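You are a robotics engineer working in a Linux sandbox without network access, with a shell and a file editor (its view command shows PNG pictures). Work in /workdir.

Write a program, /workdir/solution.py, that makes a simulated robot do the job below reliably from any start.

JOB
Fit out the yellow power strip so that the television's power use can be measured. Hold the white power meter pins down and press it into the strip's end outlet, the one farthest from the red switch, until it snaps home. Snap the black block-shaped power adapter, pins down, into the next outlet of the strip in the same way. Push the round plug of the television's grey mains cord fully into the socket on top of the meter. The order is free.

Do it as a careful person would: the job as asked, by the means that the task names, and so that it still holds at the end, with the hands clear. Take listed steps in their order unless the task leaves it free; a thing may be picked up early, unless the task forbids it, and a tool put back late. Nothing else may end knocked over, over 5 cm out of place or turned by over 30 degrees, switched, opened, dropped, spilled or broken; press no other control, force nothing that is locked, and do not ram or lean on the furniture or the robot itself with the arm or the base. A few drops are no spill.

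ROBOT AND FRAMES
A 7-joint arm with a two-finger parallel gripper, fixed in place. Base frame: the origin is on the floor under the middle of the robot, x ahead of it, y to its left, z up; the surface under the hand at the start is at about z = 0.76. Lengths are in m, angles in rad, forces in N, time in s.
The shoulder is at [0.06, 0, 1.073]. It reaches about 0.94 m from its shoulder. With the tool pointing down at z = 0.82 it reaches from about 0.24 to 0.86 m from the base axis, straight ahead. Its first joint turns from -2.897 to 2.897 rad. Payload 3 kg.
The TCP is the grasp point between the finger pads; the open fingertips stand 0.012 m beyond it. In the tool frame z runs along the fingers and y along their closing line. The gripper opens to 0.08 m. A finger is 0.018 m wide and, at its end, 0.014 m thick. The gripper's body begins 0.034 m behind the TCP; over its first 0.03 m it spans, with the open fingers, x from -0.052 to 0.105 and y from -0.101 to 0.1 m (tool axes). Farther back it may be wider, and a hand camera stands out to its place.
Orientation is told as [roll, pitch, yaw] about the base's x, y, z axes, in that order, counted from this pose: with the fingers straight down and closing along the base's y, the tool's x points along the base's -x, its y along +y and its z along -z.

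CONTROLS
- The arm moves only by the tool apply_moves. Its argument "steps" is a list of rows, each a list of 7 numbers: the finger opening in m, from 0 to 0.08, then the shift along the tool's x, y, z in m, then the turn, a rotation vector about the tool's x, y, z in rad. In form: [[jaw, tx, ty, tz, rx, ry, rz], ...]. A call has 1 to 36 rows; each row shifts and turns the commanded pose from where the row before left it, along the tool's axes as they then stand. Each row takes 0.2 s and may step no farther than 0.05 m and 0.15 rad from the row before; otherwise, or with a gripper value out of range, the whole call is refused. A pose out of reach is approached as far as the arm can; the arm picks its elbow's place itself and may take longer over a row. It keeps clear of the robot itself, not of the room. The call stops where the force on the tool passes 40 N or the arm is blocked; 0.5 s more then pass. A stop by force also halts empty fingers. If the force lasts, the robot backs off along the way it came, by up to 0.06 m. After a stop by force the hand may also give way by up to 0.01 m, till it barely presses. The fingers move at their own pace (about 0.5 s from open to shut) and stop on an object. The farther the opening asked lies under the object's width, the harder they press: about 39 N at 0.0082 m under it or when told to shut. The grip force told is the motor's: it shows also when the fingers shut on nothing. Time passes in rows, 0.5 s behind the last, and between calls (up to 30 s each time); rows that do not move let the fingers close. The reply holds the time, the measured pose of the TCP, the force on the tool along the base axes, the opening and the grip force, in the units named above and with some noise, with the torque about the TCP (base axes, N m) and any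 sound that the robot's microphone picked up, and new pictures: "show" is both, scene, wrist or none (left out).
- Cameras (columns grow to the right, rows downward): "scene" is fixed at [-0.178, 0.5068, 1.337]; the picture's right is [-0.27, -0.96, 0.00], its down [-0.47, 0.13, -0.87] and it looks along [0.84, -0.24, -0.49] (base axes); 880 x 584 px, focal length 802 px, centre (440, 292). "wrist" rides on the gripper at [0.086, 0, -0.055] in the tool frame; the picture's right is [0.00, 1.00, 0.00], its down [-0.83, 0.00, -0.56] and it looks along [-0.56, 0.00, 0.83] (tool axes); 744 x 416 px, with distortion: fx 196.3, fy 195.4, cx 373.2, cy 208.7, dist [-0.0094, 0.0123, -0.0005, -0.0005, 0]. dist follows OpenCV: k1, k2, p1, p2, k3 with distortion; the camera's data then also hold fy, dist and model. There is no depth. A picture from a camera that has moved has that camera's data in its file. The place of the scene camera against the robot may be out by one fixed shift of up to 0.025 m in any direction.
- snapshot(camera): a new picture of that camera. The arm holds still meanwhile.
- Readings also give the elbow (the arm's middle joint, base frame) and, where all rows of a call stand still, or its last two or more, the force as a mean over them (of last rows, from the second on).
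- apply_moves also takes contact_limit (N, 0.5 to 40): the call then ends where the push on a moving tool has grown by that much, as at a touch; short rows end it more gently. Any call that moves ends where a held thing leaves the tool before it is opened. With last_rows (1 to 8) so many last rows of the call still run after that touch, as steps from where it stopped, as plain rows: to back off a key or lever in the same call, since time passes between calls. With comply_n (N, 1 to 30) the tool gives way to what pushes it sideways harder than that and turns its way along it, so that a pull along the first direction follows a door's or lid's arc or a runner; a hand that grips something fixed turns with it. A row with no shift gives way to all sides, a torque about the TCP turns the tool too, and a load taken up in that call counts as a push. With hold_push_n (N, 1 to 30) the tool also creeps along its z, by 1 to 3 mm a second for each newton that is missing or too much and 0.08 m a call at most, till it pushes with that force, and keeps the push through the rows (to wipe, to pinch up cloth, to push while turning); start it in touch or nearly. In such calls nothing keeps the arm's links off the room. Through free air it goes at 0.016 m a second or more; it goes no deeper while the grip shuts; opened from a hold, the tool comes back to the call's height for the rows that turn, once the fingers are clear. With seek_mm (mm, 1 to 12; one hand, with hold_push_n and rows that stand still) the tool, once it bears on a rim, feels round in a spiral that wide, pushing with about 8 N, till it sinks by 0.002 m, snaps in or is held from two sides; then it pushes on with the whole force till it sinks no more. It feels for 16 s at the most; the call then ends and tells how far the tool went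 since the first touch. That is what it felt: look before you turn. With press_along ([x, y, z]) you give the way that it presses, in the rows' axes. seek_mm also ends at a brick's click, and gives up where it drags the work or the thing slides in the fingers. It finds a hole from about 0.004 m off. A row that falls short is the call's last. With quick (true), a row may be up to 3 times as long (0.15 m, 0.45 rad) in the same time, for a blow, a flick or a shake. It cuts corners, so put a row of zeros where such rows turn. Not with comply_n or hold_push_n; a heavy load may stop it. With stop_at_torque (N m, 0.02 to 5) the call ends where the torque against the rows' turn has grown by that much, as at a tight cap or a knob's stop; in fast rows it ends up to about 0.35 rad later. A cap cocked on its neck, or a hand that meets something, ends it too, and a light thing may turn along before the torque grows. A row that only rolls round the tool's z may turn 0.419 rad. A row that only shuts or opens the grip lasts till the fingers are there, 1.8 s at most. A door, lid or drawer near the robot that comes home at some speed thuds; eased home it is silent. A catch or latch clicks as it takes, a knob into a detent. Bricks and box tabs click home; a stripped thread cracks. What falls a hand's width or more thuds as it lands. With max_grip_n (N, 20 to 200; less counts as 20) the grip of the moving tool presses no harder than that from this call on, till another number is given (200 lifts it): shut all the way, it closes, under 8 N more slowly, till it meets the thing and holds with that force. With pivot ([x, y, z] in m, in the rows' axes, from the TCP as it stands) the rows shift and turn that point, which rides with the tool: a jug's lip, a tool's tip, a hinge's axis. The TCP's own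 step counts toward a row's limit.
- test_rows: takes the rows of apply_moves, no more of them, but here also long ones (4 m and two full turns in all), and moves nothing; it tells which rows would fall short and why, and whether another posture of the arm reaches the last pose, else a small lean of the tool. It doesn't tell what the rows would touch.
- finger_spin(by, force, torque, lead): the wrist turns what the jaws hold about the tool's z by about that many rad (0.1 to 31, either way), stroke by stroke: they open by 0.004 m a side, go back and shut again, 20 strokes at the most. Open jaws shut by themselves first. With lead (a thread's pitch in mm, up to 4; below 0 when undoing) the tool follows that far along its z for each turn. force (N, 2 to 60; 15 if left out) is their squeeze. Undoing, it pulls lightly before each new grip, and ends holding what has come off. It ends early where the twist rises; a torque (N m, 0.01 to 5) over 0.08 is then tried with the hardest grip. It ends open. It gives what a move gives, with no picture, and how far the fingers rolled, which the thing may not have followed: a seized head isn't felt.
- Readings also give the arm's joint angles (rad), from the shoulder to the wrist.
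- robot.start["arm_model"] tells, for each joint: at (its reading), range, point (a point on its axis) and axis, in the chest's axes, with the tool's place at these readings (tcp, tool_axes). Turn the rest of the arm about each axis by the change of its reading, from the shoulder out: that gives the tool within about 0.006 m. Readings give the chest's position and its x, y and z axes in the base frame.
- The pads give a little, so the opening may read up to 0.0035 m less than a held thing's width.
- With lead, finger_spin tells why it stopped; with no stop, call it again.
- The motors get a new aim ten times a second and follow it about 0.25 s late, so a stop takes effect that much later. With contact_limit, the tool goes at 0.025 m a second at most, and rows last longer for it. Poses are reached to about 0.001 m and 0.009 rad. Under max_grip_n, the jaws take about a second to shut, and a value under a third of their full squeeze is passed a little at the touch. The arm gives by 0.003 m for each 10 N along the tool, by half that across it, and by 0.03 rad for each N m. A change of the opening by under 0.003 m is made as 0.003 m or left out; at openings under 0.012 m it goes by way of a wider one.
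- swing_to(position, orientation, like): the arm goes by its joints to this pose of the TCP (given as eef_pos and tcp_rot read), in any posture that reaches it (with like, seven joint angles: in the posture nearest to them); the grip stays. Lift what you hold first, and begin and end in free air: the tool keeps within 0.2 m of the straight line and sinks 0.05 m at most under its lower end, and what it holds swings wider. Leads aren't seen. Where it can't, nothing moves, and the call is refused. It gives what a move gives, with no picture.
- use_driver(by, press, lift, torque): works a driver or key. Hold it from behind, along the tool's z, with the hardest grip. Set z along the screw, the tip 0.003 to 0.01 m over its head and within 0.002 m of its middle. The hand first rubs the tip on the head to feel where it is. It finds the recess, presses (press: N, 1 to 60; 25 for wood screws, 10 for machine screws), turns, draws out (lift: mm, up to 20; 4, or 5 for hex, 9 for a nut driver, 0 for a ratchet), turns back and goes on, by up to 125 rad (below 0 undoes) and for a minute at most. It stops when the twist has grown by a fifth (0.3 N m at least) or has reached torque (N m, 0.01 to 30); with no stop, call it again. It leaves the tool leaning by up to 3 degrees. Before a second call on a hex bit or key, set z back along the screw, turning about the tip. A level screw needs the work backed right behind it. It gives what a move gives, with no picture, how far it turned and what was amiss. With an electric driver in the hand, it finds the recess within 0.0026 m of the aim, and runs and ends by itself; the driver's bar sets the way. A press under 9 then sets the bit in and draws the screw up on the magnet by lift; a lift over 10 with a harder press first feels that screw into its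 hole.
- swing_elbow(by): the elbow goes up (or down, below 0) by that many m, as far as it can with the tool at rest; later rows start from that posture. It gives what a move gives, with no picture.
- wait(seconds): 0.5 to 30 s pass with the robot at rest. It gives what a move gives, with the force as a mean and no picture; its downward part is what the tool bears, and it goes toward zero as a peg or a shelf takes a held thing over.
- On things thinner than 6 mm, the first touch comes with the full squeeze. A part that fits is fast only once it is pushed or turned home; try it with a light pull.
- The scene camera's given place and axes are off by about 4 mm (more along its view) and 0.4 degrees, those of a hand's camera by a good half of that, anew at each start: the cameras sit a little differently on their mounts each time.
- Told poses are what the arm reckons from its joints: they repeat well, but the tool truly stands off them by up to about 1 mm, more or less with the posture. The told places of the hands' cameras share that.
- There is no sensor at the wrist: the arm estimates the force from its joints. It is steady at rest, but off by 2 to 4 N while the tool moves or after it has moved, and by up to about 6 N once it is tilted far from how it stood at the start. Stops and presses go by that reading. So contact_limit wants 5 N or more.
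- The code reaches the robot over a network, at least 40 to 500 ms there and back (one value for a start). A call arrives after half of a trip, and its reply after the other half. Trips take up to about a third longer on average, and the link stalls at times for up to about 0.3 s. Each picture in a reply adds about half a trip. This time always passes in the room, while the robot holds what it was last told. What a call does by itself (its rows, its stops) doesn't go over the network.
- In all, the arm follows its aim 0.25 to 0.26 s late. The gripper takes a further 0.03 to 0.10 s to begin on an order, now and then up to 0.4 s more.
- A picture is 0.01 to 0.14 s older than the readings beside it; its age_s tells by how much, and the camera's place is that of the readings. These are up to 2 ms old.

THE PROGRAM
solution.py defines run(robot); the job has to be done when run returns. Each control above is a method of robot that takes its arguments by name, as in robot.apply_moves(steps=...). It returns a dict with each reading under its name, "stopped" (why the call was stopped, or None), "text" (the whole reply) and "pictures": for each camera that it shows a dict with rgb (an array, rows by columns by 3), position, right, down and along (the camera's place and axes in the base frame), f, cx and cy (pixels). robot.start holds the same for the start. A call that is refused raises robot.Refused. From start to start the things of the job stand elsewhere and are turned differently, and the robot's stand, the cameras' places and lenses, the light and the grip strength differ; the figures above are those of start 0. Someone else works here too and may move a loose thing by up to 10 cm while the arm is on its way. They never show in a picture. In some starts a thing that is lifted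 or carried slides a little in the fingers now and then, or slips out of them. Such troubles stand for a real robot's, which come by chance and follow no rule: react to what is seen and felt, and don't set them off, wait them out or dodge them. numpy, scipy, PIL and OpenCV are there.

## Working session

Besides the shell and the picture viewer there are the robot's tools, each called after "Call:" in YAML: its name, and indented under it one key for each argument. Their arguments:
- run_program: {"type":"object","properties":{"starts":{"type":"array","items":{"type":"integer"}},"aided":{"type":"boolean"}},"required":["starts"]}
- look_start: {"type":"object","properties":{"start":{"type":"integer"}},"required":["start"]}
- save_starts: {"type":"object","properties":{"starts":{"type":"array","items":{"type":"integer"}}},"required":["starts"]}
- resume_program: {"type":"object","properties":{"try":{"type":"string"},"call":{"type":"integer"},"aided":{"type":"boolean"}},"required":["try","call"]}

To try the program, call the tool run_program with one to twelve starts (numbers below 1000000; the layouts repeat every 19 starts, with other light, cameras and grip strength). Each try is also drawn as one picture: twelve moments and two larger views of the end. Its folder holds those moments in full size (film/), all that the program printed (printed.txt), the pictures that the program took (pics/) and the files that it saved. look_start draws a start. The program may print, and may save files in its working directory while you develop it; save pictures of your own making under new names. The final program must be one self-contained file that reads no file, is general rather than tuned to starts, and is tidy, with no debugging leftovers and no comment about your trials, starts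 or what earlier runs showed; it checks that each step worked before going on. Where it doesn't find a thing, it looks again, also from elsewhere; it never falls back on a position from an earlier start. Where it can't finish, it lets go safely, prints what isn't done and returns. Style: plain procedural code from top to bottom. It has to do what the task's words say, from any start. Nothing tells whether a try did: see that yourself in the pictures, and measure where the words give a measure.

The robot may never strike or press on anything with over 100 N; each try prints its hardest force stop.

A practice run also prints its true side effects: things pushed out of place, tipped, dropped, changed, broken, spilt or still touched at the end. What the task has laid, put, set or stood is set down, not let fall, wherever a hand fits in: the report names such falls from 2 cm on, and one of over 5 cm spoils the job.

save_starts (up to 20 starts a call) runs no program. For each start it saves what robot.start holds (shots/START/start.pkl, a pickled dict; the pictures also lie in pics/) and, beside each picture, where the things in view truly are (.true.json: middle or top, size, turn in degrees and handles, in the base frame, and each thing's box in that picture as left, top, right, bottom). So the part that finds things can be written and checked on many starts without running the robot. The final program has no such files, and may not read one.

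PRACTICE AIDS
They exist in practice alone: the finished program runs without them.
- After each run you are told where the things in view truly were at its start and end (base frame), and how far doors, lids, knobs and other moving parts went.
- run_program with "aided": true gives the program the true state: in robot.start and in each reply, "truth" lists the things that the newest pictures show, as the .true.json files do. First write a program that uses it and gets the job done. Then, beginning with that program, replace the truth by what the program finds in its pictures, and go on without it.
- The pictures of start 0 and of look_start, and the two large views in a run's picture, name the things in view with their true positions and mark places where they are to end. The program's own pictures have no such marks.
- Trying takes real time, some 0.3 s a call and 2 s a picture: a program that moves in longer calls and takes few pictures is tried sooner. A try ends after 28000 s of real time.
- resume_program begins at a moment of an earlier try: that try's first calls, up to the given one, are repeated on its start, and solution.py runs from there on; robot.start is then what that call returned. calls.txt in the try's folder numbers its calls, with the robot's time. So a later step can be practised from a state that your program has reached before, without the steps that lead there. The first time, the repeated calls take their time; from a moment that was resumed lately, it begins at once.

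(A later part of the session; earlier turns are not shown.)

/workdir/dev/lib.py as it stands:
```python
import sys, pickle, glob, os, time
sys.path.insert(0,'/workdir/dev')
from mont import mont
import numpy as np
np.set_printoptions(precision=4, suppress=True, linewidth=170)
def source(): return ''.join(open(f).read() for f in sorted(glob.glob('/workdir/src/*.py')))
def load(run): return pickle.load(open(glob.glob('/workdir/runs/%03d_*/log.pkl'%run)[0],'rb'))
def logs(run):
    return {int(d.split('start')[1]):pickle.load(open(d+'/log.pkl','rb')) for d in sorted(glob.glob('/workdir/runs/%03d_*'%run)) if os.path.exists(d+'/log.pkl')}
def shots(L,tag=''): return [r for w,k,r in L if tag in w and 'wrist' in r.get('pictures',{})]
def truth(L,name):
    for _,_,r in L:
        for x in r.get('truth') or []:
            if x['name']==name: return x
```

```bash
cd /workdir; cat src/f_grasp.py src/f_plug.py
```

```text
# ---------------------------------------------------------------- grasping

def bounds(thing):
    points = np.vstack(thing.parts)
    return points.min(axis=0), points.max(axis=0)


def inside(points, thing, margin):
    """Which points, given in a thing's frame, lie within a margin of the box round it."""
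    low, high = bounds(thing)
    return np.all((points > low - margin) & (points < high + margin), axis=-1)


def finger_points(opening):
    """Points that fill the fingers, in the tool's frame."""
    finger = np.array([(x, opening / 2 + y + max(0, -0.4 * z), z) for x in (-0.01, 0, 0.01)
                       for y in (0, 0.007, 0.014) for z in np.linspace(-0.03, 0.012, 7)])
    return np.vstack([finger, finger * [1, -1, 1]])


def collides(points, thing):
    """Whether one of the points lies in the strip or what is plugged in, leaving out the given thing."""
    return any(inside(place(inv(state.places[other.name]), points), other, 0.003).any()
               for other in (STRIP, *state.home) if other is not thing)


def cells(points):
    """The columns and rows of the height map under these points."""
    return np.clip(np.round((points[:, :2] - state.ground[0, 0, :2]) / GRAIN), 0, len(state.ground) - 1).astype(np.int32)


def survey(thing):
    """Map how high things stand round a thing and its socket: as high as no view shows free air.

    The thing itself is left out unless it is None.
    """
    state.ground = grid(shift(*state.places[(thing or PLUG).name][:2, 3], state.table), 0.5, GRAIN)
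    seen, known = np.zeros((2, *state.ground.shape[:2]), np.float32)
    for height in np.arange(GRAIN, CEILING + GRAIN / 2, GRAIN):
        room = np.max([sample(view.room, project(view, state.ground + [0, 0, height])) for view in state.views], axis=0)
        seen[room < CEILING - height + GRAIN / 2] = height
    seen = np.minimum(seen, rank_filter(seen, -2, size=3))
    for other in filter(None, (STRIP, *state.home, thing)):
        shape = place(state.places[other.name], np.vstack(other.parts + other.feet))
        under = cv2.fillConvexPoly(np.zeros(seen.shape, np.uint8), cv2.convexHull(cells(shape)), 1)
        top = np.float32(shape[:, 2].max() - state.table)
        if other is not STRIP:
            cord = (other is PLUG) & (seen > top)
            seen[(cv2.dilate(under, np.ones((3, 3))) > 0) & ~cord] = 0
        if other is not thing:
            known = np.maximum(known, under * top)
    state.skyline = np.maximum(seen, known)


def depths(points, skyline):
    """How far each point lies under the top of what stands on the table there."""
    return state.table + skyline[tuple(cells(points).T[::-1])] - points[:, 2]


def crowding(points, thing):
    """How many of the points may meet something as they come down; infinite if they surely do."""
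    if points[:, 2].min() < state.table + 0.004 or collides(points, thing):
        return np.inf
    return np.count_nonzero(depths(points, state.skyline) > 0)


def over(tool, distance):
    """The tool pose from which the fingers slide down along a thing's sides to this one."""
    up = np.array([0, 0, 1]) - tool[2, 1] * tool[:3, 1]
    return frame(distance * up / norm(up)) @ tool


def hand_crowding(tool, opening, thing):
    """The crowding of the open hand as it is lowered to this pose."""
    return crowding(place(tool, np.vstack([BODY, finger_points(opening)])), thing)


def can_reach(tool, rise=0.07):
    return posture(tool) is not None and posture(over(tool, rise)) is not None


def grip(tool, width, cost=0):
    """A way to hold a thing: the tool's pose in the thing's frame, the width between the pads, and a cost."""
    return SimpleNamespace(tool=tool, width=width, opening=min(width + 0.024, OPEN), cost=cost)


def pressing_grips(thing):
    """The grips in which a thing can be pressed into a socket; the deeper ones hold it more safely."""
    if thing is PLUG:
        return [grip(tool_at(NECK, yaw, lean), 0.0108, 5 * abs(lean))
                for yaw in range(0, 360, 10) for lean in (0, -10, 10, -20, 20, -30, 30, -45, 45)]
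    if thing is ADAPTER:
        middle, sides = (0, -0.002), ((90, 0.048, 0), (-90, 0.048, 30), (0, 0.064, 60), (180, 0.064, 60))
    else:
        middle, sides = (-0.004, 0), ((180, 0.06, 0), (0, 0.06, 100))
    return [grip(tool_at((*middle, height), yaw, lean), width, cost + extra) for yaw, width, cost in sides
            for height, lean, extra in ((0.019, 0, 0), (0.028, 0, 40), (0.028, -18, 80), (0.028, 18, 80))]


def turning_grips(thing):
    """Grips from all round a thing that keep off the meter's keys."""
    if thing is PLUG:
        return [grip(tool_at((0, 0, 0.005), yaw, lean), 0.036) for yaw in range(0, 360, 15) for lean in range(-110, 115, 10)]
    low, high = bounds(thing)
    if thing is ADAPTER:
        sides = ((0, None, 0.048), (1, None, 0.064))
    else:
        sides = ((1, None, 0.06), (2, low[0] + 0.009, 0.039), (2, -0.015, 0.044))
    grips = []
    for (axis, x, width), (depth, cost), angle, sign in product(sides, ((0.014, 0), (0.006, 80)), range(32), (1, -1)):
        back, across = np.roll(turn("x", 11.25 * angle)[:3, 1], axis), sign * np.eye(3)[axis]
        inner = (high - low) / 2 - depth
        point = (low + high) / 2 + np.clip(0.08 * back, -inner, inner)
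        tool = frame((x or point[0], *point[1:]), np.transpose([np.cross(back, across), across, -back]))
        fingers = place(tool, finger_points(width))
        on_keys = thing is METER and np.all((fingers > METER_KEYS[0]) & (fingers < METER_KEYS[1]), axis=1).any()
        if not on_keys and not inside(place(tool, BODY), thing, 0.003).any():
            grips.append(grip(tool, width, cost))
    return grips


def grip_cost(thing, pose, way):
    """How awkward it is to hold the thing in this way where it has this pose."""
    tool = pose @ way.tool
    lean = tilt_of(tool @ DOWN)
    crowd = hand_crowding(tool, way.opening, thing) if lean < 60 else np.inf
    if crowd > 70:
        return np.inf
    if thing is PLUG:
        crowd += min(crowding(place(tool, LINE_OF_SIGHT), thing), 20)
    tried = sum(gap(tool, other)[0] < 0.015 and gap(tool, other)[1] < 15 for other in state.blocked)
    return way.cost + 5 * crowd + lean ** 2 / 40 + 200 * abs(tool[2, 1]) + 500 * tried


def suits_socket(thing, socket, way):
    """Whether the hand can bring the thing to its socket when it holds it in this way."""
    tool = socket @ way.tool
    stations = [shift(0.004, 0.004) @ tool] + [frame(stand_off(tool)) @ tool] * (thing is PLUG)
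    return np.isfinite(hand_crowding(tool, way.opening, thing)) and all(can_reach(at, 0.035) for at in stations)


def stand_off(tool):
    """The shift that brings the camera to where it sees past the plug in the fingers."""
    return -0.024 * level(tool[:3, 0])


def usable_grips(thing, pose, grips):
    """Those of the grips, with their costs, that the hand can take where the thing lies; the best first."""
    costs = [grip_cost(thing, pose, way) for way in grips]
    for index in np.argsort(costs):
        if np.isfinite(costs[index]) and can_reach(pose @ grips[index].tool):
            yield grips[index], costs[index]


def wrist_turn(start, goal):
    """How far the wrist has to turn between two tool poses."""
    first, last = (wrap(lean_and_yaw(tool)[1] - heading(tool[:3, 3]) - 45) for tool in (start, goal))
    return abs(last - first)


def check_unmoved(thing, pose, view):
    def doubts(other):
        return step_between(pose, other)[2:] / [0.001, 0.03, 0.03, 0.05]

    if state.load is not None:
        held = cover(view, [place(view.tool @ state.load.held, part) for part in state.load.thing.parts])
        view.clear &= 1 - cv2.dilate(held, np.ones((7, 7)))
    seen, share = fit([view], thing, pose, (8, 6, 4, 3, 2), doubts)
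    print("unmoved", round(share, 2), np.round(step_between(pose, seen) * 1000))
    if share < (0.2 if thing is PLUG else 0.4) or norm(place(seen, thing.anchor) - place(pose, thing.anchor)) > 0.006:
        raise Trouble(f"the {thing.name} is no longer where it was")


def take(thing, pose, way):
    """Grasp a thing where it lies."""
    tool = pose @ way.tool
    print("take", thing.name, "yaw", np.round(lean_and_yaw(tool)[1]), "lean", round(tilt_of(tool @ DOWN)), "theta", round(tilt_of(way.tool @ DOWN)), "crowd", hand_crowding(tool, way.opening, thing))
    state.jaw, state.sounds = way.opening, ""
    state.blocked.append(tool)
    travel(over(tool, 0.07))
    check_unmoved(thing, pose, look())
    if not move(tool, within=0.0012, contact_limit=10):
        raise Trouble(f"the hand met something on its way to the {thing.name}")
    check_unmoved(thing, pose, look())
    miss = step_between(hand(), tool)
    set_jaw(SHUT)
    state.load = SimpleNamespace(thing=thing, held=shift(miss[0], 0, miss[2]) @ inv(way.tool), way=way, taken=pose)
    check_held()
    state.blocked.pop()


def check_held():
    load = state.load
    if abs(state.reply["opening"] - load.way.width) > 0.0035:
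        note(load.thing, hand() @ load.held)
        raise Trouble(f"the {load.thing.name} is not between the fingers")


def carry(pose, **options):
    """Move the hand so that the thing in it goes straight to this pose."""
    arrived = move(pose @ inv(state.load.held), stride=0.01, twist=0.07, contact_limit=12, **options)
    check_held()
    if not arrived:
        raise Trouble(f"the {state.load.thing.name} could not be carried on")


def route(pose):
    """Tool poses that take the held thing to a pose, round or a finger's width over whatever is in the way, so that
    it cannot fall far; and for each, whether the thing would brush the strip if it slid down in the fingers."""
    load, patch = state.load, np.ones((3, 3))
    without_cords = cv2.morphologyEx(state.skyline, cv2.MORPH_OPEN, patch)
    skyline = cv2.dilate(state.skyline if load.thing is METER else without_cords, patch)
    shape = place(load.held, np.vstack([lattice(*bounds(load.thing)), *load.thing.feet]))
    whole = np.vstack([shape, finger_points(load.way.width), BODY])
    straight, options = way_between(hand(), pose @ inv(load.held), 0.012, 0.07), []
    for end in place(straight[0], whole), place(straight[-1], whole):
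        underside = np.ones_like(skyline)
        np.minimum.at(underside, tuple(cells(end).T[::-1]), np.maximum(end[:, 2] - state.table, 0))
        skyline = np.minimum(skyline, cv2.erode(underside, patch))
    aside = np.cross([0, 0, 1], (straight[-1] - straight[0])[:3, 3])
    for bow in (0, 0.15, -0.15, 0.3, -0.3):
        way = [frame(bow * np.sin(phase) * aside) @ step for phase, step in zip(np.linspace(0, np.pi, len(straight)), straight)]
        rises = maximum_filter1d([depths(place(step, whole), skyline).max() + 0.01 for step in way], 3)
        options.append((rises.mean() + 0.03 * abs(bow), [shift(z=rise) @ step for rise, step in zip(rises, way)]))
    stops = min(options, key=lambda option: option[0])[1]
    return stops, [collides(place(shift(z=-0.025) @ stop, shape), load.thing) for stop in stops]


def transport(pose):
    """Carry the held thing to a pose in legs, and look after each how it is held; give those views."""
    load, views, stalls = state.load, [], 0
    while len(views) < 25 and stalls < 3:
        stops, risky = route(pose)
        leg = [hand(), *stops[:1 + np.count_nonzero(np.cumsum(np.where(risky[1:], 5, 1)) <= 10)]]
        print("transport", [int(1000 * lowest(state.load.thing, stop @ state.load.held)) for stop in leg])
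        steps = []
        for start, goal in zip(leg, leg[1:]):
            count = int(gap(start, goal)[0] / 0.015) + 1
            steps += [step_between(start, goal) / count] * count
        smooth = send(steps, contact_limit=12)
        check_held()
        views.append(look())
        measure_held(views[-1])
        if gap(load.held, inv(load.way.tool))[1] > 15 and posture(pose @ inv(load.held)) is None:
            raise Trouble(f"the {load.thing.name} has swung in the fingers")
        if smooth and leg[-1] is stops[-1]:
            carry(pose)
            return views
        stalls += not smooth or gap(hand(), leg[-1])[1] > 4
    raise Trouble(f"the {load.thing.name} met something on its way")


def measure_held(view):
    """Find how the thing sits in the fingers, where it may have slid or swung; tell whether it could be made out."""
    load, before = state.load, state.load.held
    across, roll = inv(before)[:3, 1], 0.05 if load.thing is PLUG else 0.01

    def fitted(start, play, reaches):
        def doubts(pose):
            held = inv(view.tool) @ pose
            return [*(place(before, inv(held)[:3, 3]) / play), *((held[:3, :3] @ across)[[0, 2]] / roll)]

        return fit([view], load.thing, view.tool @ start, reaches, doubts)

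    tight, loose = ((0.0003, 0.0004, 0.0003), (0.0003, 0.0004, 0.1)) if load.thing is PLUG else ((0.001, 0.0004, 0.001), (0.01, 0.0004, 0.1))
    pose, share = fitted(before, tight, (12, 8, 6, 4, 3, 2, 2))
    if share < 0.85:
        slid = max((fitted(turn("y", angle) @ shift(z=slide) @ before, loose, (10, 8, 6, 5, 4, 3, 2, 2))
                    for slide in np.arange(0, 0.035, 0.008) for angle in (-40, -24, -10, 0, 10, 24, 40)), key=lambda entry: entry[1])
        if slid[1] > max(share + (0.1 if load.thing is PLUG else 0.3), 0.6):
            pose, share = slid
    print("held", round(share, 2), np.round(step_between(inv(before), inv(pose) @ view.tool) * [1e3, 1e3, 1e3, 57.3, 57.3, 57.3], 1))
    if share > 0.35:
        load.held = inv(view.tool) @ pose
    return share > 0.35


def let_go():
    """Open the fingers and lift the hand clear."""
    set_jaw(state.load.way.opening)
    note(state.load.thing, hand() @ state.load.held)
    state.load = None
    move(over(hand(), 0.07), stride=0.02, within=0.01)


def downward():
    """The direction of the held thing's pins, in the tool's axes."""
    return -state.load.held[:3, 2]


def bear(force):
    """Bring the push along the held thing's pins to about this force."""
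    for _ in range(4):
        rest(1)
        excess = -np.dot(state.reply["force"], hand()[:3, :3] @ downward()) - force
        if abs(excess) < 6 or (force == 0 and excess < 0):
            return
        send([np.r_[-downward() * excess * 0.0003, 0, 0, 0]])


def free_spot(near, room):
    """A place on the bare table, in easy reach and close to the given point, with room round it."""
    space = cv2.distanceTransform(np.uint8(cv2.medianBlur(state.skyline, 3) < 0.012), cv2.DIST_L2, 5) * GRAIN
    cost = (norm(state.ground[..., :2] - near[:2], axis=2) + 6 * np.maximum(room - space, 0)
            + 3 * np.maximum(abs(norm(state.ground[..., :2], axis=2) - 0.6) - 0.1, 0))
    return state.ground.reshape(-1, 3)[cost.argmin()]


def set_down(pose, push=5):
    """Lower the held thing until it bears on what is under this pose."""
    transport(shift(z=0.01) @ pose)
    move(shift(z=-0.012) @ pose @ inv(state.load.held), stride=0.002, contact_limit=push)


def sweep(thing, pose, tips):
    """Lead the shut fingertips through these points to push a thing; tell whether there is room to do so."""
    for yaw in (0, 180):
        stroke = [tool_at(tip + [0, 0, 0.012], heading(tips[-1] - tips[0]) + yaw) for tip in tips]
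        if all(can_reach(tool) and hand_crowding(tool, SHUT, thing) < 70 for tool in stroke):
            state.jaw = SHUT
            travel(over(stroke[0], 0.07))
            check_unmoved(thing, pose, look())
            if not move(stroke[0], within=0.0015, contact_limit=8):
                raise Trouble(f"the fingers met something on their way to the {thing.name}")
            send([step_between(a, b) for a, b in zip(stroke, stroke[1:])], contact_limit=12)
            move(over(hand(), 0.07), within=0.01)
            return True
    return False


def tip_up(pose):
    """Roll the meter, which lies on its side or leans to it, back onto its pins; tell whether there is room."""
    side, ahead, hull = np.sign(pose[2, 1]), -level(pose[:3, 2]), np.vstack(METER.parts + METER.feet)
    rolled, arc = pose, []
    for _ in range(int(np.degrees(np.arctan2(abs(pose[2, 1]), pose[2, 2])) / 6)):
        arc.append(place(rolled, (-0.012, 0.023 * side, 0.043)) - 0.009 * ahead)
        pivot = hull[place(rolled @ turn("x", -6 * side), hull)[:, 2].argmin()]
        rolled = rolled @ frame(pivot) @ turn("x", -6 * side) @ frame(-pivot)
    landing = place(frame(0.015 * ahead) @ rolled, lattice(*bounds(METER)))
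    print("tip up", round(tilt_of(pose)), collides(landing, METER))
    return not collides(landing, METER) and sweep(METER, pose, [arc[0] - 0.015 * ahead, *arc])


def shove(thing, pose):
    """Push a thing toward a spot that has more room round it; tell whether the fingers can get behind it."""
    middle = place(pose, (-0.01 if thing is METER else 0, 0, thing.anchor[2]))
    body, spot = place(pose, lattice(*bounds(thing), 0.005)), free_spot(middle, 0.1)
    for veer in (0, 45, -45, 90, -90):
        ahead = turn("z", heading(spot - middle) + veer)[:3, 0]
        lane = body[abs(np.cross(body - middle, ahead)[:, 2]) < 0.016]
        height = middle[2] - 0.004 if thing is PLUG else max(lane[:, 2].max() - 0.012, state.table + PLATE_HEIGHT + 0.004)
        behind = ((lane[lane[:, 2] > height - 0.005] - middle) @ ahead).min(initial=0) - 0.016
        tips = [np.r_[(middle + (behind + along) * ahead)[:2], height] for along in np.arange(0, 0.05, 0.008)]
        print("shove", veer, round(heading(ahead)))
        if not collides(middle[None] + 0.035 * ahead, thing) and sweep(thing, pose, tips):
            return True
    return False


def stage_cost(thing, pose, goal, steps_left, socket):
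    """How far from ready a thing would be if it were set down in the goal pose."""
    if thing is PLUG:
        return 500 * steps_left + 2 * gap(pose, goal)[1]
    if steps_left < 0.5:
        facing = hand_crowding(goal @ pressing_grips(thing)[0].tool, OPEN, thing) / 10 - goal[:3, 0] @ socket[:3, 0]
    else:
        righted = place(frame(-0.05 * level(goal[:3, 2])) @ goal, lattice(*bounds(thing)))
        facing = goal[:3, 2] @ level(goal[:3, 3]) + 6 * collides(righted, thing)
    pull = (thing is ADAPTER) * norm(place(goal, CORD_STUB[0]) - place(socket, CORD_STUB[0]))
    return 500 * steps_left + 50 * facing + 2500 * pull


def turn_over(thing, pose, socket):
    """Set a thing that lies awkwardly down again where there is room, a step nearer to standing on its pins.

    The adapter stays close to its socket, because its cord would drag other things along.
    """
    middle = place(pose, thing.anchor)
    spot = free_spot((middle + socket[:3, 3]) / 2, 0.06) if thing is ADAPTER else free_spot(middle, 0.12)
    if thing is PLUG:
        pose = frame(pose[:3, 3]) @ turn("z", heading(pose[:3, 2])) @ turn("y", tilt_of(pose))
    goals = [(steps_left, resting(thing, spot, turn("z", heading(pose[:3, 0]) + yaw) @ turn(axis, angle)))
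             for steps_left, axis, angles in thing.stages for angle in angles for yaw in range(0, 360, 30)]
    goals = [(stage_cost(thing, pose, goal, steps_left, socket), goal) for steps_left, goal in goals]
    options = [(cost + worth + grip_cost(thing, goal, way) + wrist_turn(pose @ way.tool, goal @ way.tool) / 3, way, goal)
               for way, cost in islice(usable_grips(thing, pose, turning_grips(thing)), 50) for worth, goal in goals]
    for cost, way, goal in sorted(options, key=lambda option: option[0]):
        if np.isfinite(cost) and can_reach(goal @ way.tool):
            print("turn over", round(cost), round(tilt_of(pose)), "->", round(tilt_of(goal)), np.round(spot, 3), "lean", round(tilt_of(goal @ way.tool @ DOWN)))
            take(thing, pose, way)
            set_down(goal)
            let_go()
            return
    if not shove(thing, pose):
        raise Trouble(f"there is no way to take hold of the {thing.name}")


# ---------------------------------------------------------------- the plug's twist

def side_viewpoints(pose):
    """Tool poses on different sides of the plug, as low as there is room, from which its pins show; the best first."""
    survey(None)
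    skyline, whole = cv2.dilate(state.skyline, np.ones((5, 5))), np.vstack([BODY, finger_points(OPEN)])
    pins, view, options = place(pose, (0, 0, -PIN_LENGTH / 2)), state.views[-1], []
    for side, distance, lean, aside in product(range(0, 360, 15), (0.09, 0.12, 0.16, 0.2), (25, 45), (-60, -40, 0, 40, 60)):
        tool = tool_at((0, 0, 0), side + 180 + aside, lean)
        tool = frame(pins + place(turn("z", side), (distance, 0, 0.35 * distance)) - place(tool, CAMERA)) @ tool
        tool = shift(z=max(depths(place(tool, whole), skyline).max() + 0.012, 0)) @ tool
        camera, seen = place(tool, CAMERA), place(view.tool @ inv(tool), lattice(pins - 0.02, pins + 0.02, 0.05))
        if sample(view.clear, project(view, seen)[None]).all() and not collides(np.linspace(camera, pins), PLUG):
            eye, depth = place(inv(pose), camera), place(inv(view.told), seen)[:, 2].mean()
            options.append((min(1 - 0.8 * eye[2] / norm(eye[:2]), 1) * norm(eye[:2]) / norm(eye) / depth, side, tool))
    sides = []
    for shown, side, tool in sorted(options, key=lambda option: -option[0]):
        if shown > 1.5 and all(abs(wrap(side - other)) > 35 for other in sides) and can_reach(tool):
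            sides.append(side)
            yield tool


def look_low(tool):
    travel(over(tool, 0.07))
    if not move(tool, contact_limit=8):
        raise Trouble("the hand met something on its way down")
    view = look()
    move(over(tool, 0.07), within=0.01)
    return view


def find_twist(pose):
    """The plug's pose, turned about its axis to where its pins are."""
    views, twists, tools = list(state.views)[-6:], np.arange(-180, 180, 2), side_viewpoints(pose)
    views += map(look_low, islice(tools, 2))
    while True:
        pose, share = fit(views, PLUG, pose, (4, 3, 2, 2))
        evidence = gaussian_filter1d(sum(pin_evidence(view, PLUG, pose, twists) for view in views), 3, mode="wrap")
        best = twists[evidence.argmax()]
        lead = evidence.max() - evidence[abs(wrap(twists - best)) > 25].max()
        tool = next(tools, None)
        if lead > 1.5 or tool is None:
            break
        views.append(look_low(tool))
    print("twist", len(views) - 6, round(share, 2), round(evidence.max(), 2), round(lead, 2), "yaw", round(heading((pose @ turn("z", best))[:3, 0])))
    if share < 0.4 or lead < 0.2:
        raise Trouble("the plug's pins cannot be made out")
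    note(PLUG, pose @ turn("z", best))
    return pose @ turn("z", best)


def upright(tool):
    """The tool pose without its lean."""
    return tool_at(tool[:3, 3], lean_and_yaw(tool)[1])


def straighten(socket):
    """If the hand leans too much to reach the socket, stand the plug on its pins and swing the hand upright over it."""
    load = state.load
    spot = free_spot(place(load.taken, PLUG.anchor), 0.04)
    for _ in range(4):
        way = load.way = grip(inv(load.held), load.way.width)
        if suits_socket(PLUG, socket, way):
            return
        stands = [resting(PLUG, spot, turn("z", yaw)) for yaw in range(0, 360, 15)]
        stands = [stand for stand in stands if can_reach(stand @ way.tool) and can_reach(upright(stand @ way.tool))]
        if not stands:
            break
        set_down(min(stands, key=lambda stand: grip_cost(PLUG, stand, way) + wrist_turn(hand(), stand @ way.tool)))
        bear(20)
        stand = hand() @ load.held
        print("stand", state.reply["force"], round(tilt_of(stand), 1))
        move(upright(hand()), twist=0.05, within=0.01)
        load.held = inv(hand()) @ stand
        carry(shift(z=0.02) @ stand)
        measure_held(look())
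    raise Trouble("the plug cannot be straightened in the fingers")
```

```bash
cd /workdir; cat src/g_insert.py src/h_main.py; cat dev/logger.py dev/build.sh dev/q.sh dev/mv.sh dev/t28.py dev/d7.py
```

```text
# ---------------------------------------------------------------- plugging in

def height_over(socket):
    """How far the held thing's face stands over the socket's plate."""
    return (inv(socket) @ hand() @ state.load.held)[2, 3]


def lower(distance, limit):
    """Go along the pins until the push has grown by the limit."""
    count = int(distance / 0.002) + 1
    send([np.r_[downward() * distance / count, 0, 0, 0]] * count, contact_limit=limit)


def depth_in(socket, pose):
    """How far a thing's face stands over a socket that its pins are in; infinite if they are not."""
    offset = step_between(socket, pose)
    print("depth", np.round(offset * [1e3, 1e3, 1e3, 57.3, 57.3, 57.3], 1))
    entered = norm(offset[:2]) < 0.015 and -0.005 < offset[2] < PIN_LENGTH - 0.004 and tilt_of(pose) < 12
    return offset[2] if entered else np.inf


def press_home(socket):
    """Push on the held thing until it snaps or the push is as hard as it may be; tell whether it went in."""
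    start = height_over(socket)
    for limit in (32, 35, 38):
        lower(max(height_over(socket), 0) + 0.016, limit)
        rest(2)
        print("press", limit, state.sounds, round(height_over(socket) * 1000, 1), state.reply["force"])
        bear(0)
        if "snap" in state.sounds:
            return True
        check_held()
        if height_over(socket) < -0.008:
            raise Trouble("the socket is no longer where it was")
    sunk = start - height_over(socket)
    measure_held(look())
    return sunk > 0.002 and np.isfinite(depth_in(socket, hand() @ state.load.held))


def feel_in(socket):
    """Lower the held thing onto the socket and feel for the slots; tell whether the pins went in."""
    carry(socket @ shift(z=PIN_LENGTH + 0.004), within=0.0006)
    lower(0.011, 6)
    entered = max(height_over(socket), PIN_LENGTH) - 0.004
    print("touch", round(height_over(socket) * 1000, 1))
    if height_over(socket) > entered:
        rest(3, hold_push_n=12, seek_mm=4, press_along=downward().tolist())
        print("seek", np.round(step_between(socket, hand() @ state.load.held) * [1e3, 1e3, 1e3, 57.3, 57.3, 57.3], 1), str(state.reply["stopped"])[17:60])
    check_held()
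    return height_over(socket) < entered


def approach(socket):
    """Carry the held thing to just over the socket; give the socket's pose as it is seen on the way."""
    thing, goal = state.load.thing, socket @ shift(z=PIN_LENGTH + 0.012)
    if thing is PLUG:
        goal = frame(stand_off(socket @ inv(state.load.held))) @ goal
    views = transport(goal)
    outlets = [inv(thing.seat) @ outlet for outlet in (SOCKETS[3:] if thing is PLUG else SOCKETS[:3])]
    for view in views[:-5:-1]:
        seen = measure_sockets([view], socket, outlets)
        if seen is not None:
            print("socket", len(views) - 1 - [id(v) for v in views].index(id(view)), np.round(step_between(socket, seen) * [1e3, 1e3, 1e3, 57.3, 57.3, 57.3], 1))
            socket = seen
            break
    if seen is None or view is not views[-1]:
        check_unmoved(METER if thing is PLUG else STRIP, socket @ inv(thing.seat), views[-1])
    return socket


def insert(socket):
    """Carry the held thing to the socket and press it in."""
    load, socket = state.load, approach(socket)
    note(STRIP, socket @ inv(load.thing.seat))
    for twist in (0, 7, -14, 21, -28, 35, -42) if load.thing is PLUG else (0, 0, 0):
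        if not measure_held(look()):
            raise Trouble(f"the {load.thing.name} cannot be made out in the fingers")
        load.held = load.held @ turn("z", twist)
        carry(socket @ shift(z=PIN_LENGTH + 0.01))
        if feel_in(socket) and press_home(socket):
            return
        bear(0)
        carry(shift(z=0.012) @ hand() @ load.held)
    raise Trouble(f"the pins of the {load.thing.name} do not find the slots")


# ---------------------------------------------------------------- the job

def put_back():
    """After a mishap, set down whatever is still in the fingers and lift the hand clear."""
    load = state.load
    if load is not None and state.reply["opening"] > 0.004:
        try:
            bear(0)
            if gap(hand() @ load.held, load.taken)[0] > 0.008:
                set_down(load.taken)
        except Trouble as trouble:
            print(f"While putting it back: {trouble}.")
        if state.reply["opening"] > 0.004:
            move(shift(z=-0.12) @ hand(), stride=0.005, contact_limit=5)
            let_go()
    state.load = None
    if load is not None:
        set_jaw(load.way.opening)
    move(over(hand(), 0.07), stride=0.02, within=0.01)


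def choose_grip(thing, pose, socket):
    """The best grip that suits both where the thing lies and its socket, or None."""
    options = []
    for way, cost in islice(usable_grips(thing, pose, pressing_grips(thing)), 40):
        cost += wrist_turn(pose @ way.tool, socket @ way.tool) / 3
        if suits_socket(thing, socket, way):
            options.append((cost, way))
        elif thing is PLUG and suits_socket(thing, socket, grip(upright(way.tool), way.width)):
            options.append((cost + 300, way))
    return min(options, key=lambda option: option[0])[1] if options else None


def check_seated(thing):
    """Look whether a thing is home now, and whether those before it still are."""
    strip = state.places[STRIP.name]
    views = look_round(place(strip @ thing.seat, thing.anchor))
    for other in list(state.home):
        pose, share = fit(views, other, strip @ other.seat)
        print("still", other.name, round(share, 2), round(1000 * (pose - strip @ other.seat)[2, 3], 1))
        if share > 0.7 and pose[2, 3] > (strip @ other.seat)[2, 3] + 0.0035:
            state.home.remove(other)
    pose, share = fit(views, thing, strip @ thing.seat)
    print("seated", thing.name, round(share, 2))
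    if share > 0.5 and depth_in(strip @ thing.seat, pose) < (0.0035 if "snap" in state.sounds else 0.002):
        state.home.append(thing)


def advance(thing):
    """Take a thing from wherever it is a step on toward its socket."""
    state.views.clear()
    state.jaw, state.headroom = OPEN, 0.25 if METER in state.home else 0.2
    socket = find(STRIP) @ thing.seat
    pose = find(thing)
    depth = depth_in(socket, pose)
    if depth < 0.002:
        state.home.append(thing)
        return
    look_wide(place(pose, thing.anchor))
    survey(thing)
    if thing is PLUG and np.isfinite(depth):
        pose = socket @ shift(z=depth)
    elif thing is PLUG and any(usable_grips(PLUG, pose, pressing_grips(PLUG))):
        pose = find_twist(pose)
        survey(PLUG)
    way = choose_grip(thing, pose, socket)
    tried, state.remedy = state.remedy, None
    crowded = way and thing is not PLUG and np.isinf(depth) and hand_crowding(pose @ way.tool, way.opening, thing) > 8
    if way is None or crowded and tried is not turn_over:
        leans = thing is METER and abs(pose[2, 1]) > 0.4 and pose[2, 2] > (0.3 if tried is tip_up else -0.3)
        state.remedy = tip_up if leans and tip_up(pose) else turn_over
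        if state.remedy is turn_over:
            turn_over(thing, pose, socket)
        return
    take(thing, pose, way)
    if np.isfinite(depth):
        press_home(socket)
    else:
        if thing is PLUG:
            straighten(socket)
        insert(socket)
    let_go()
    check_seated(thing)


def plug_in(thing):
    """Get one thing home, starting afresh after each mishap."""
    for _ in range(5):
        try:
            advance(thing)
        except (Trouble, state.robot.Refused) as trouble:
            print(f"Starting afresh: {trouble}.")
            put_back()
        if thing in state.home:
            note(STRIP, state.places[STRIP.name])
            return


def run(robot):
    begin(robot)
    for _ in range(3):
        for thing in THINGS:
            if thing not in state.home and (thing is not PLUG or METER in state.home):
                plug_in(thing)
    for thing in THINGS:
        print(f"The {thing.name} is {'' if thing in state.home else 'NOT '}plugged in.")

# ---- development harness
import pickle as _pickle, time as _time, traceback as _tb
class _Log:
    def __init__(s, robot):
        s.r=robot; s.start=robot.start; s.Refused=robot.Refused; s.log=[('start',{},robot.start)]
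    def __getattr__(s,name):
        f=getattr(s.r,name)
        def call(**kw):
            if len(s.log)>globals().get('_CAP',620): raise SystemError('dev cap')
            r=f(**kw); who='<'.join(x.name for x in _tb.extract_stack()[-2:-8:-1] if x.name not in('send','rest','run','_run','<module>','<lambda>'))
            s.log.append((who,kw,r))
            if 'eef_pos' in r:
                opts={k:v for k,v in kw.items() if k not in('steps','position','orientation','like','press_along')}
                _calls.write('%d %s %s n%d | t%.0f p%s r%s F%s op%s q%s %s %s\n'%(len(s.log)-1,who,opts,len(kw.get('steps',[])),r['time_s'],r['eef_pos'],np.round(np.degrees(r['tcp_rot']),1),r['force'],r['opening'],np.round(r['joint angles'],2),r['stopped'] or '',r.get('heard','')))
                _calls.flush()
            return r
        return call
def _truth(name):
    for _,_,r in state.robot.log[::-1]:
        for x in r.get('truth') or []:
            if x['name']==name: return x
import builtins as _b
def print(*a):
    _calls.write('   ## '+' '.join(map(str,a))+'\n'); _calls.flush()
def _spy(name):
    f=globals()[name]
    def g(*a,**k):
        r=f(*a,**k); t=_truth('television plug'); l=state.load
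        if t and (name=='find_twist' or l and l.thing is PLUG):
            p=r if name=='find_twist' else hand()@l.held
            print('  truth plug: dyaw %.0f tilt %s/%.0f d'%(wrap(heading(p[:3,0])-t['yaw']),t.get('tilt'),tilt_of(p)),np.round((place(p,[0,0,.017])-t['centre'])*1e3))
        return r
    globals()[name]=g
_spy('find_twist'); _spy('measure_held')
_mh=measure_held
def measure_held(view):
    w,k,r=state.robot.log[-1]; l=state.load
    state.robot.log[-1]=('held '+w,dict(k,before=l.held.copy(),mount=state.mount.copy(),thing=l.thing.name,width=l.way.width),r)
    return _mh(view)
_run=run
def run(robot):
    global _calls
    np.set_printoptions(precision=4,suppress=True,linewidth=170)
    _calls=open('moves.txt','w'); L=_Log(robot)
    try: _run(L)
    except Exception:
        print(_tb.format_exc()); _b.print('CRASH',_tb.format_exc()[-300:])
    finally: _pickle.dump(L.log,open('log.pkl','wb'))
_is=inspect_strip
def inspect_strip(pose):
    p=_is(pose); old=state.places.get(STRIP.name)
    if p is None or old is None or gap(p,old)[0]>0.003: print('STRIP',p is not None and (np.round(p[:2,3],3),round(heading(p[:3,0]),1)))
    return p
#!/bin/bash
cd /workdir; cat src/*.py $1 dev/logger.py > solution.py; python3 -c "exec(open('solution.py').read())"
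#!/bin/bash
# the notable printed lines of a run
/workdir/dev/pr.sh $1 "${2:-*}" 'signs\|side view\|depth\|transport \[\|unmoved\|afresh: dropped\|held [01].[0-9]* .-\?[01]\.[0-9]* -\?[01]\.[0-9]* -\?[012]\.[0-9]* -\?[012]\.[0-9]* -\?[0123]\.\|is plugged\|seated .* 0.[789]\|press 32 snap\|touch \|socket . .-\?0\.[0-9]* -\?0\.\|it sank and\|take adapter yaw 45\|take power meter yaw 12[789]\|STRIP' | awk '/truth plug/{ if (p ~ /twist|stand/ || p ~ /^held/) print; p=""; next} {print; p=$0}' | cut -c1-150
#!/bin/bash
# mv.sh RUN start from to : compact moves by call index
awk -v a=$3 -v b=$4 '/^[0-9]/{i=$1} i>=a && i<=b' /workdir/runs/$1_start$2/moves.txt | sed "s/  */ /g; s/q\[[^]]*\]//; s/<advance<plug_in//; s/<approach//; s/<insert//; s/{'contact_limit': \([0-9]*\)}/cl\1/; s/{'show': 'wrist'}//; s/{}//; s/| t[0-9]* //" | cut -c1-${W:-170}
from t21 import *
import sys
def snap(run,s,hook,upto):
    f='/tmp/snap_%d_%d_%s_%d.pkl'%(run,s,hook,upto)
    if not os.path.exists(f):
        G,a,F=replay(run,s,hook,upto); d=dict(G['state'].__dict__); d.pop('robot'); d['home']=[t.name for t in d['home']]; d['load']=None
        for v in d['views'] if run<26 else []:
            bare=(v.pale<0.3*v.bright)&(v.bright>0.4); r,g,b=cv2.split(cv2.GaussianBlur(v.rgb,(0,0),.7)); bare&=b>.6*g
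            v.room=v.clear*np.float32(np.where(bare,.13,(v.yellow>.35)*.095))
        pickle.dump((d,[x.name if hasattr(x,'parts') else x for x in a]),open(f,'wb'))
    d,a=pickle.load(open(f,'rb')); H={}; exec(source(),H); N={t.name:t for t in H['THINGS']}
    for v in d['views'] if run<26 else []: v.room=cv2.erode(v.room,np.ones((3,3)))
    d['home']=[N[n] for n in d['home']]; H['state'].__dict__.update(d)
    return H,[N[x] if isinstance(x,str) else x for x in a]
def addviews(H,run,s,upto):
    L=pickle.load(open('/workdir/runs/%03d_start%d/log.pkl'%(run,s),'rb')); R=[r for w,k,r in L if 'is_seated' in w and r.get('pictures')]
    for r in {10:[],75:R[:3],130:R[3:6]}[upto]: H['state'].views.append(H['view_of'](r))
def mapim(H,half=0.22):
    n=int(half/.005); c=len(H['state'].skyline)//2; top=H['state'].skyline[c-n:c+n,c-n:c+n]
    return cv2.resize(cv2.applyColorMap(np.uint8(top/0.13*255)[::-1],cv2.COLORMAP_JET),None,fx=3,fy=3,interpolation=0)
if __name__=='__main__':
  ims=[]
  for upto in (10,75,130):
    for s in (10,16,9,13,4):
        H,(thing,pose,socket)=snap(25,s,'choose_grip',upto if (s,upto)!=(16,130) else 290); globals().update(H)
        addviews(H,25,s,upto)
        t=time.time(); survey(thing); ims.append(mapim(H))
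        way=choose_grip(thing,pose,socket)
        goal=socket@shift(z=.028)
        if way is None or thing is METER and hand_crowding(pose@way.tool,way.opening,thing)>8:
            box=[]; H['take']=lambda t,p,w:box.extend([p,w]); H['set_down']=box.append; H['let_go']=lambda:0; H['travel']=lambda t:1/0
            try: turn_over(thing,pose,socket)
            except (ZeroDivisionError,Trouble) as e: print(e)
            if not box: continue
            pose,way,goal=box; goal=shift(z=.01)@goal
        tool=pose@way.tool
        print(s,thing.name,'theta',round(tilt_of(way.tool@DOWN)),'cost',way.cost,'fingers',crowding(place(tool,finger_points(way.opening)),thing),'body',crowding(place(tool,BODY),thing))
        state.reply=dict(state.reply,eef_pos=tool[:3,3],tcp_rot=Rotation.from_matrix((tool@DOWN)[:3,:3]).as_euler('xyz')); state.reply['joint angles']=posture(tool)
        state.load=SimpleNamespace(thing=thing,held=inv(way.tool),way=way)
        stops,_=route(goal); print('    ',[int(1000*lowest(thing,p@state.load.held)) for p in stops],round(time.time()-t,1))
        for p in stops:
            q=(p[:2,3]-pose[:2,3])/.005*3; cv2.circle(ims[-1],(int(132+q[0]),int(132-q[1])),1,(255,255,255))
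  mont(ims,5,'/workdir/v/a.png')
# practice of recoveries: let the thing go near the strip's edge, then see whether a pressing grip can be regained
def run(robot):
    begin(robot); rng=np.random.default_rng(int(robot.start['eef_pos'][0]*1e4))
    global insert
    real=insert; left={'adapter':3,'power meter':2}
    def drop(socket):
        load=state.load
        if not left[load.thing.name]: return real(socket)
        left[load.thing.name]-=1
        y=-rng.uniform(0.02,0.08); roll=rng.uniform(-20,20) if y<-0.055 else 0
        transport(socket@shift(0.005,y,0.028+abs(roll)*0.0004)@turn('x',roll)@turn('y',rng.uniform(-15,5)))
        print('DROP y %.3f roll %.0f'%(y,roll))
        set_jaw(OPEN); note(load.thing,hand()@load.held); state.load=None
        raise Trouble('dropped')
    insert=drop
    for thing in (ADAPTER,METER):
      for _ in range(3):
        if thing not in state.home: plug_in(thing)
    print('DONE',len(state.home))
```

```bash
cd /workdir; dev/q.sh 030 114 | head -70; grep -n '##' runs/030_start114/moves.txt | sed -n 1,5p; cat dev/pr.sh dev/wr.py dev/t34.py; ls runs/030_start114 runs/030_start114/film
```

```text
=== 030_start114
inspect adapter 0.88 [0.381 0.507 0.8 ] 0 -0.0
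press 32 4.4 [-2.2, -5.2, 2.3]
press 35 snap 0.2 [-9.1, -15.0, 31.9]
inspect power meter 1.0 [0.409 0.36 0.793] 165 -0.002
still adapter 0.79 -0.3
inspect television plug 0.85 [0.633 0.363 0.782] 67 0.0
twist 2 0.68 11.91 4.01 yaw 154
 truth plug: dyaw 2 tilt 66/67 d [1. 1. 1.]
take television plug yaw -152.0 lean 37 theta 30 crowd 0
held 0.94 [-0.2 0.1 -0.4 -0.2 7.8 1. ]
 truth plug: dyaw 0 tilt 49/50 d [1. 0. 1.]
held 0.82 [-0.1 0.1 0. -0.4 7. -0.2]
 truth plug: dyaw -3 tilt 32/34 d [1. 1. -0.]
Starting afresh: the power meter is no longer where it was.
held 0.85 [-0. -0.2 -4.3 0.3 3. -0.2]
 truth plug: dyaw -6 tilt 41/42 d [4. -2. -4.]
While putting it back: the television plug has swung in the fingers.
inspect television plug 0.43 [0.793 0.395 0.794] 108 0.016
inspect television plug 0.82 [0.657 0.385 0.778] 106 0.0
turn over 647 106 -> 45 [0.568 0.237 0.761] lean 45
take television plug yaw 54.0 lean 16 theta 90 crowd 3
inspect television plug 0.83 [0.578 0.247 0.778] 107 0.0
turn over 635 107 -> 45 [0.518 0.361 0.761] lean 45
take television plug yaw 65.0 lean 17 theta 90 crowd 0
inspect television plug 0.28 [0.563 0.497 0.869] 100 0.091
inspect television plug 0.81 [0.523 0.34 0.778] 107 -0.0
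turn over 1008 107 -> 105 [0.55 0.226 0.761] lean 5
take television plug yaw -140.0 lean 3 theta 110 crowd 0
held 0.72 [-0.2 -0.3 -0. -0.3 -7.7 -0.1]
 truth plug: dyaw -93 tilt 104/113 d [2. 1. -0.]
inspect television plug 0.83 [0.547 0.225 0.778] 106 -0.0
turn over 1007 106 -> 105 [0.515 0.376 0.761] lean 5
take television plug yaw -138.0 lean 4 theta 110 crowd 0
held 0.78 [0. -0.3 0.3 -0. -8.5 -0.1]
 truth plug: dyaw -94 tilt 105/114 d [2. 1. -0.]
held 0.73 [0.1 -0.3 0.2 -0.3 5.8 -0.7]
 truth plug: dyaw -92 tilt 96/100 d [2. 1. 1.]
inspect television plug 0.87 [0.521 0.366 0.778] 105 -0.0
turn over 1005 105 -> 105 [0.519 0.246 0.761] lean 5
take television plug yaw -150.0 lean 5 theta 110 crowd 0
held 0.79 [-0.3 -0. 0. -0.7 -7.3 0.2]
 truth plug: dyaw -94 tilt 106/112 d [2. 1. -0.]
inspect television plug 0.88 [0.517 0.245 0.778] 106 -0.0
turn over 1021 106 -> 105 [0.525 0.385 0.761] lean 5
take television plug yaw -149.0 lean 4 theta 110 crowd 0
held 0.73 [-0.3 0. -0.1 -0.4 -8.1 0.2]
 truth plug: dyaw -92 tilt 104/113 d [2. 1. -0.]
Traceback (most recent call last):
22:   ## STRIP (array([0.601, 0.5  ]), np.float64(-33.0))
37:   ## inspect adapter 0.88 [0.381 0.507 0.8  ] 0 -0.0
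38:   ## signs [ 0.68  0.03 -0.55]
39:   ## depth [ -59.9 -112.2  -19.6    0.4   -0.   -12. ]
47:   ## take adapter yaw 45.0 lean 0 theta 0 crowd 0
#!/bin/bash
# printed lines of a run, compact
for d in /workdir/runs/$1_start${2:-*}; do echo "=== $(basename $d)"; grep -h '##\|left the tool\|stopped in.*passed' $d/moves.txt | sed 's/   ## //; s/  */ /g; s/\[ /[/g; s/^\([0-9]* [a-z_<]*\).*\(stopped.\{40\}\).*/\1 \2/' | grep -v "${3:-^$}" | cut -c1-200; done
# wr.py run start cols scale idx... : wrist pictures by log index
from lib import *
import cv2
L=logs(int(sys.argv[1]))[int(sys.argv[2])]; ims=[]
for i in sys.argv[5:]:
    i=int(i)
    while 'wrist' not in L[i][2].get('pictures',{}): i+=1
    im=cv2.resize(L[i][2]['pictures']['wrist']['rgb'][...,::-1],None,fx=float(sys.argv[4]),fy=float(sys.argv[4]),interpolation=cv2.INTER_AREA); cv2.putText(im,str(i),(3,14),0,.5,(0,0,255)); ims.append(im)
mont(ims,int(sys.argv[3]),'/workdir/v/'+os.environ.get('O','a')+'.png')
from lib import *
exec(source())
run,s=int(sys.argv[1]),int(sys.argv[2]); name=sys.argv[3]
L=logs(run)[s] if 0 else pickle.load(open('/workdir/runs/%03d_start%d/log.pkl'%(run,s),'rb'))
for i in map(int,sys.argv[4:]):
    w,k,r=L[i]
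    for x in r.get('truth') or []:
        if x['name']==name: print(i,{a:b for a,b in x.items() if a not in('name','box')}, 'in tool',np.round(place(inv(tool_of(r)),x['centre'])*1e3,1))
runs/030_start114:
calls.txt
film
film.png
log.pkl
moves.txt
pics
printed.txt
solution.py

runs/030_start114/film:
00_0s.png
01_38s.png
02_93s.png
03_134s.png
04_211s.png
05_297s.png
06_459s.png
07_640s.png
08_798s.png
09_934s.png
10_1156s.png
11_1297s.png
```

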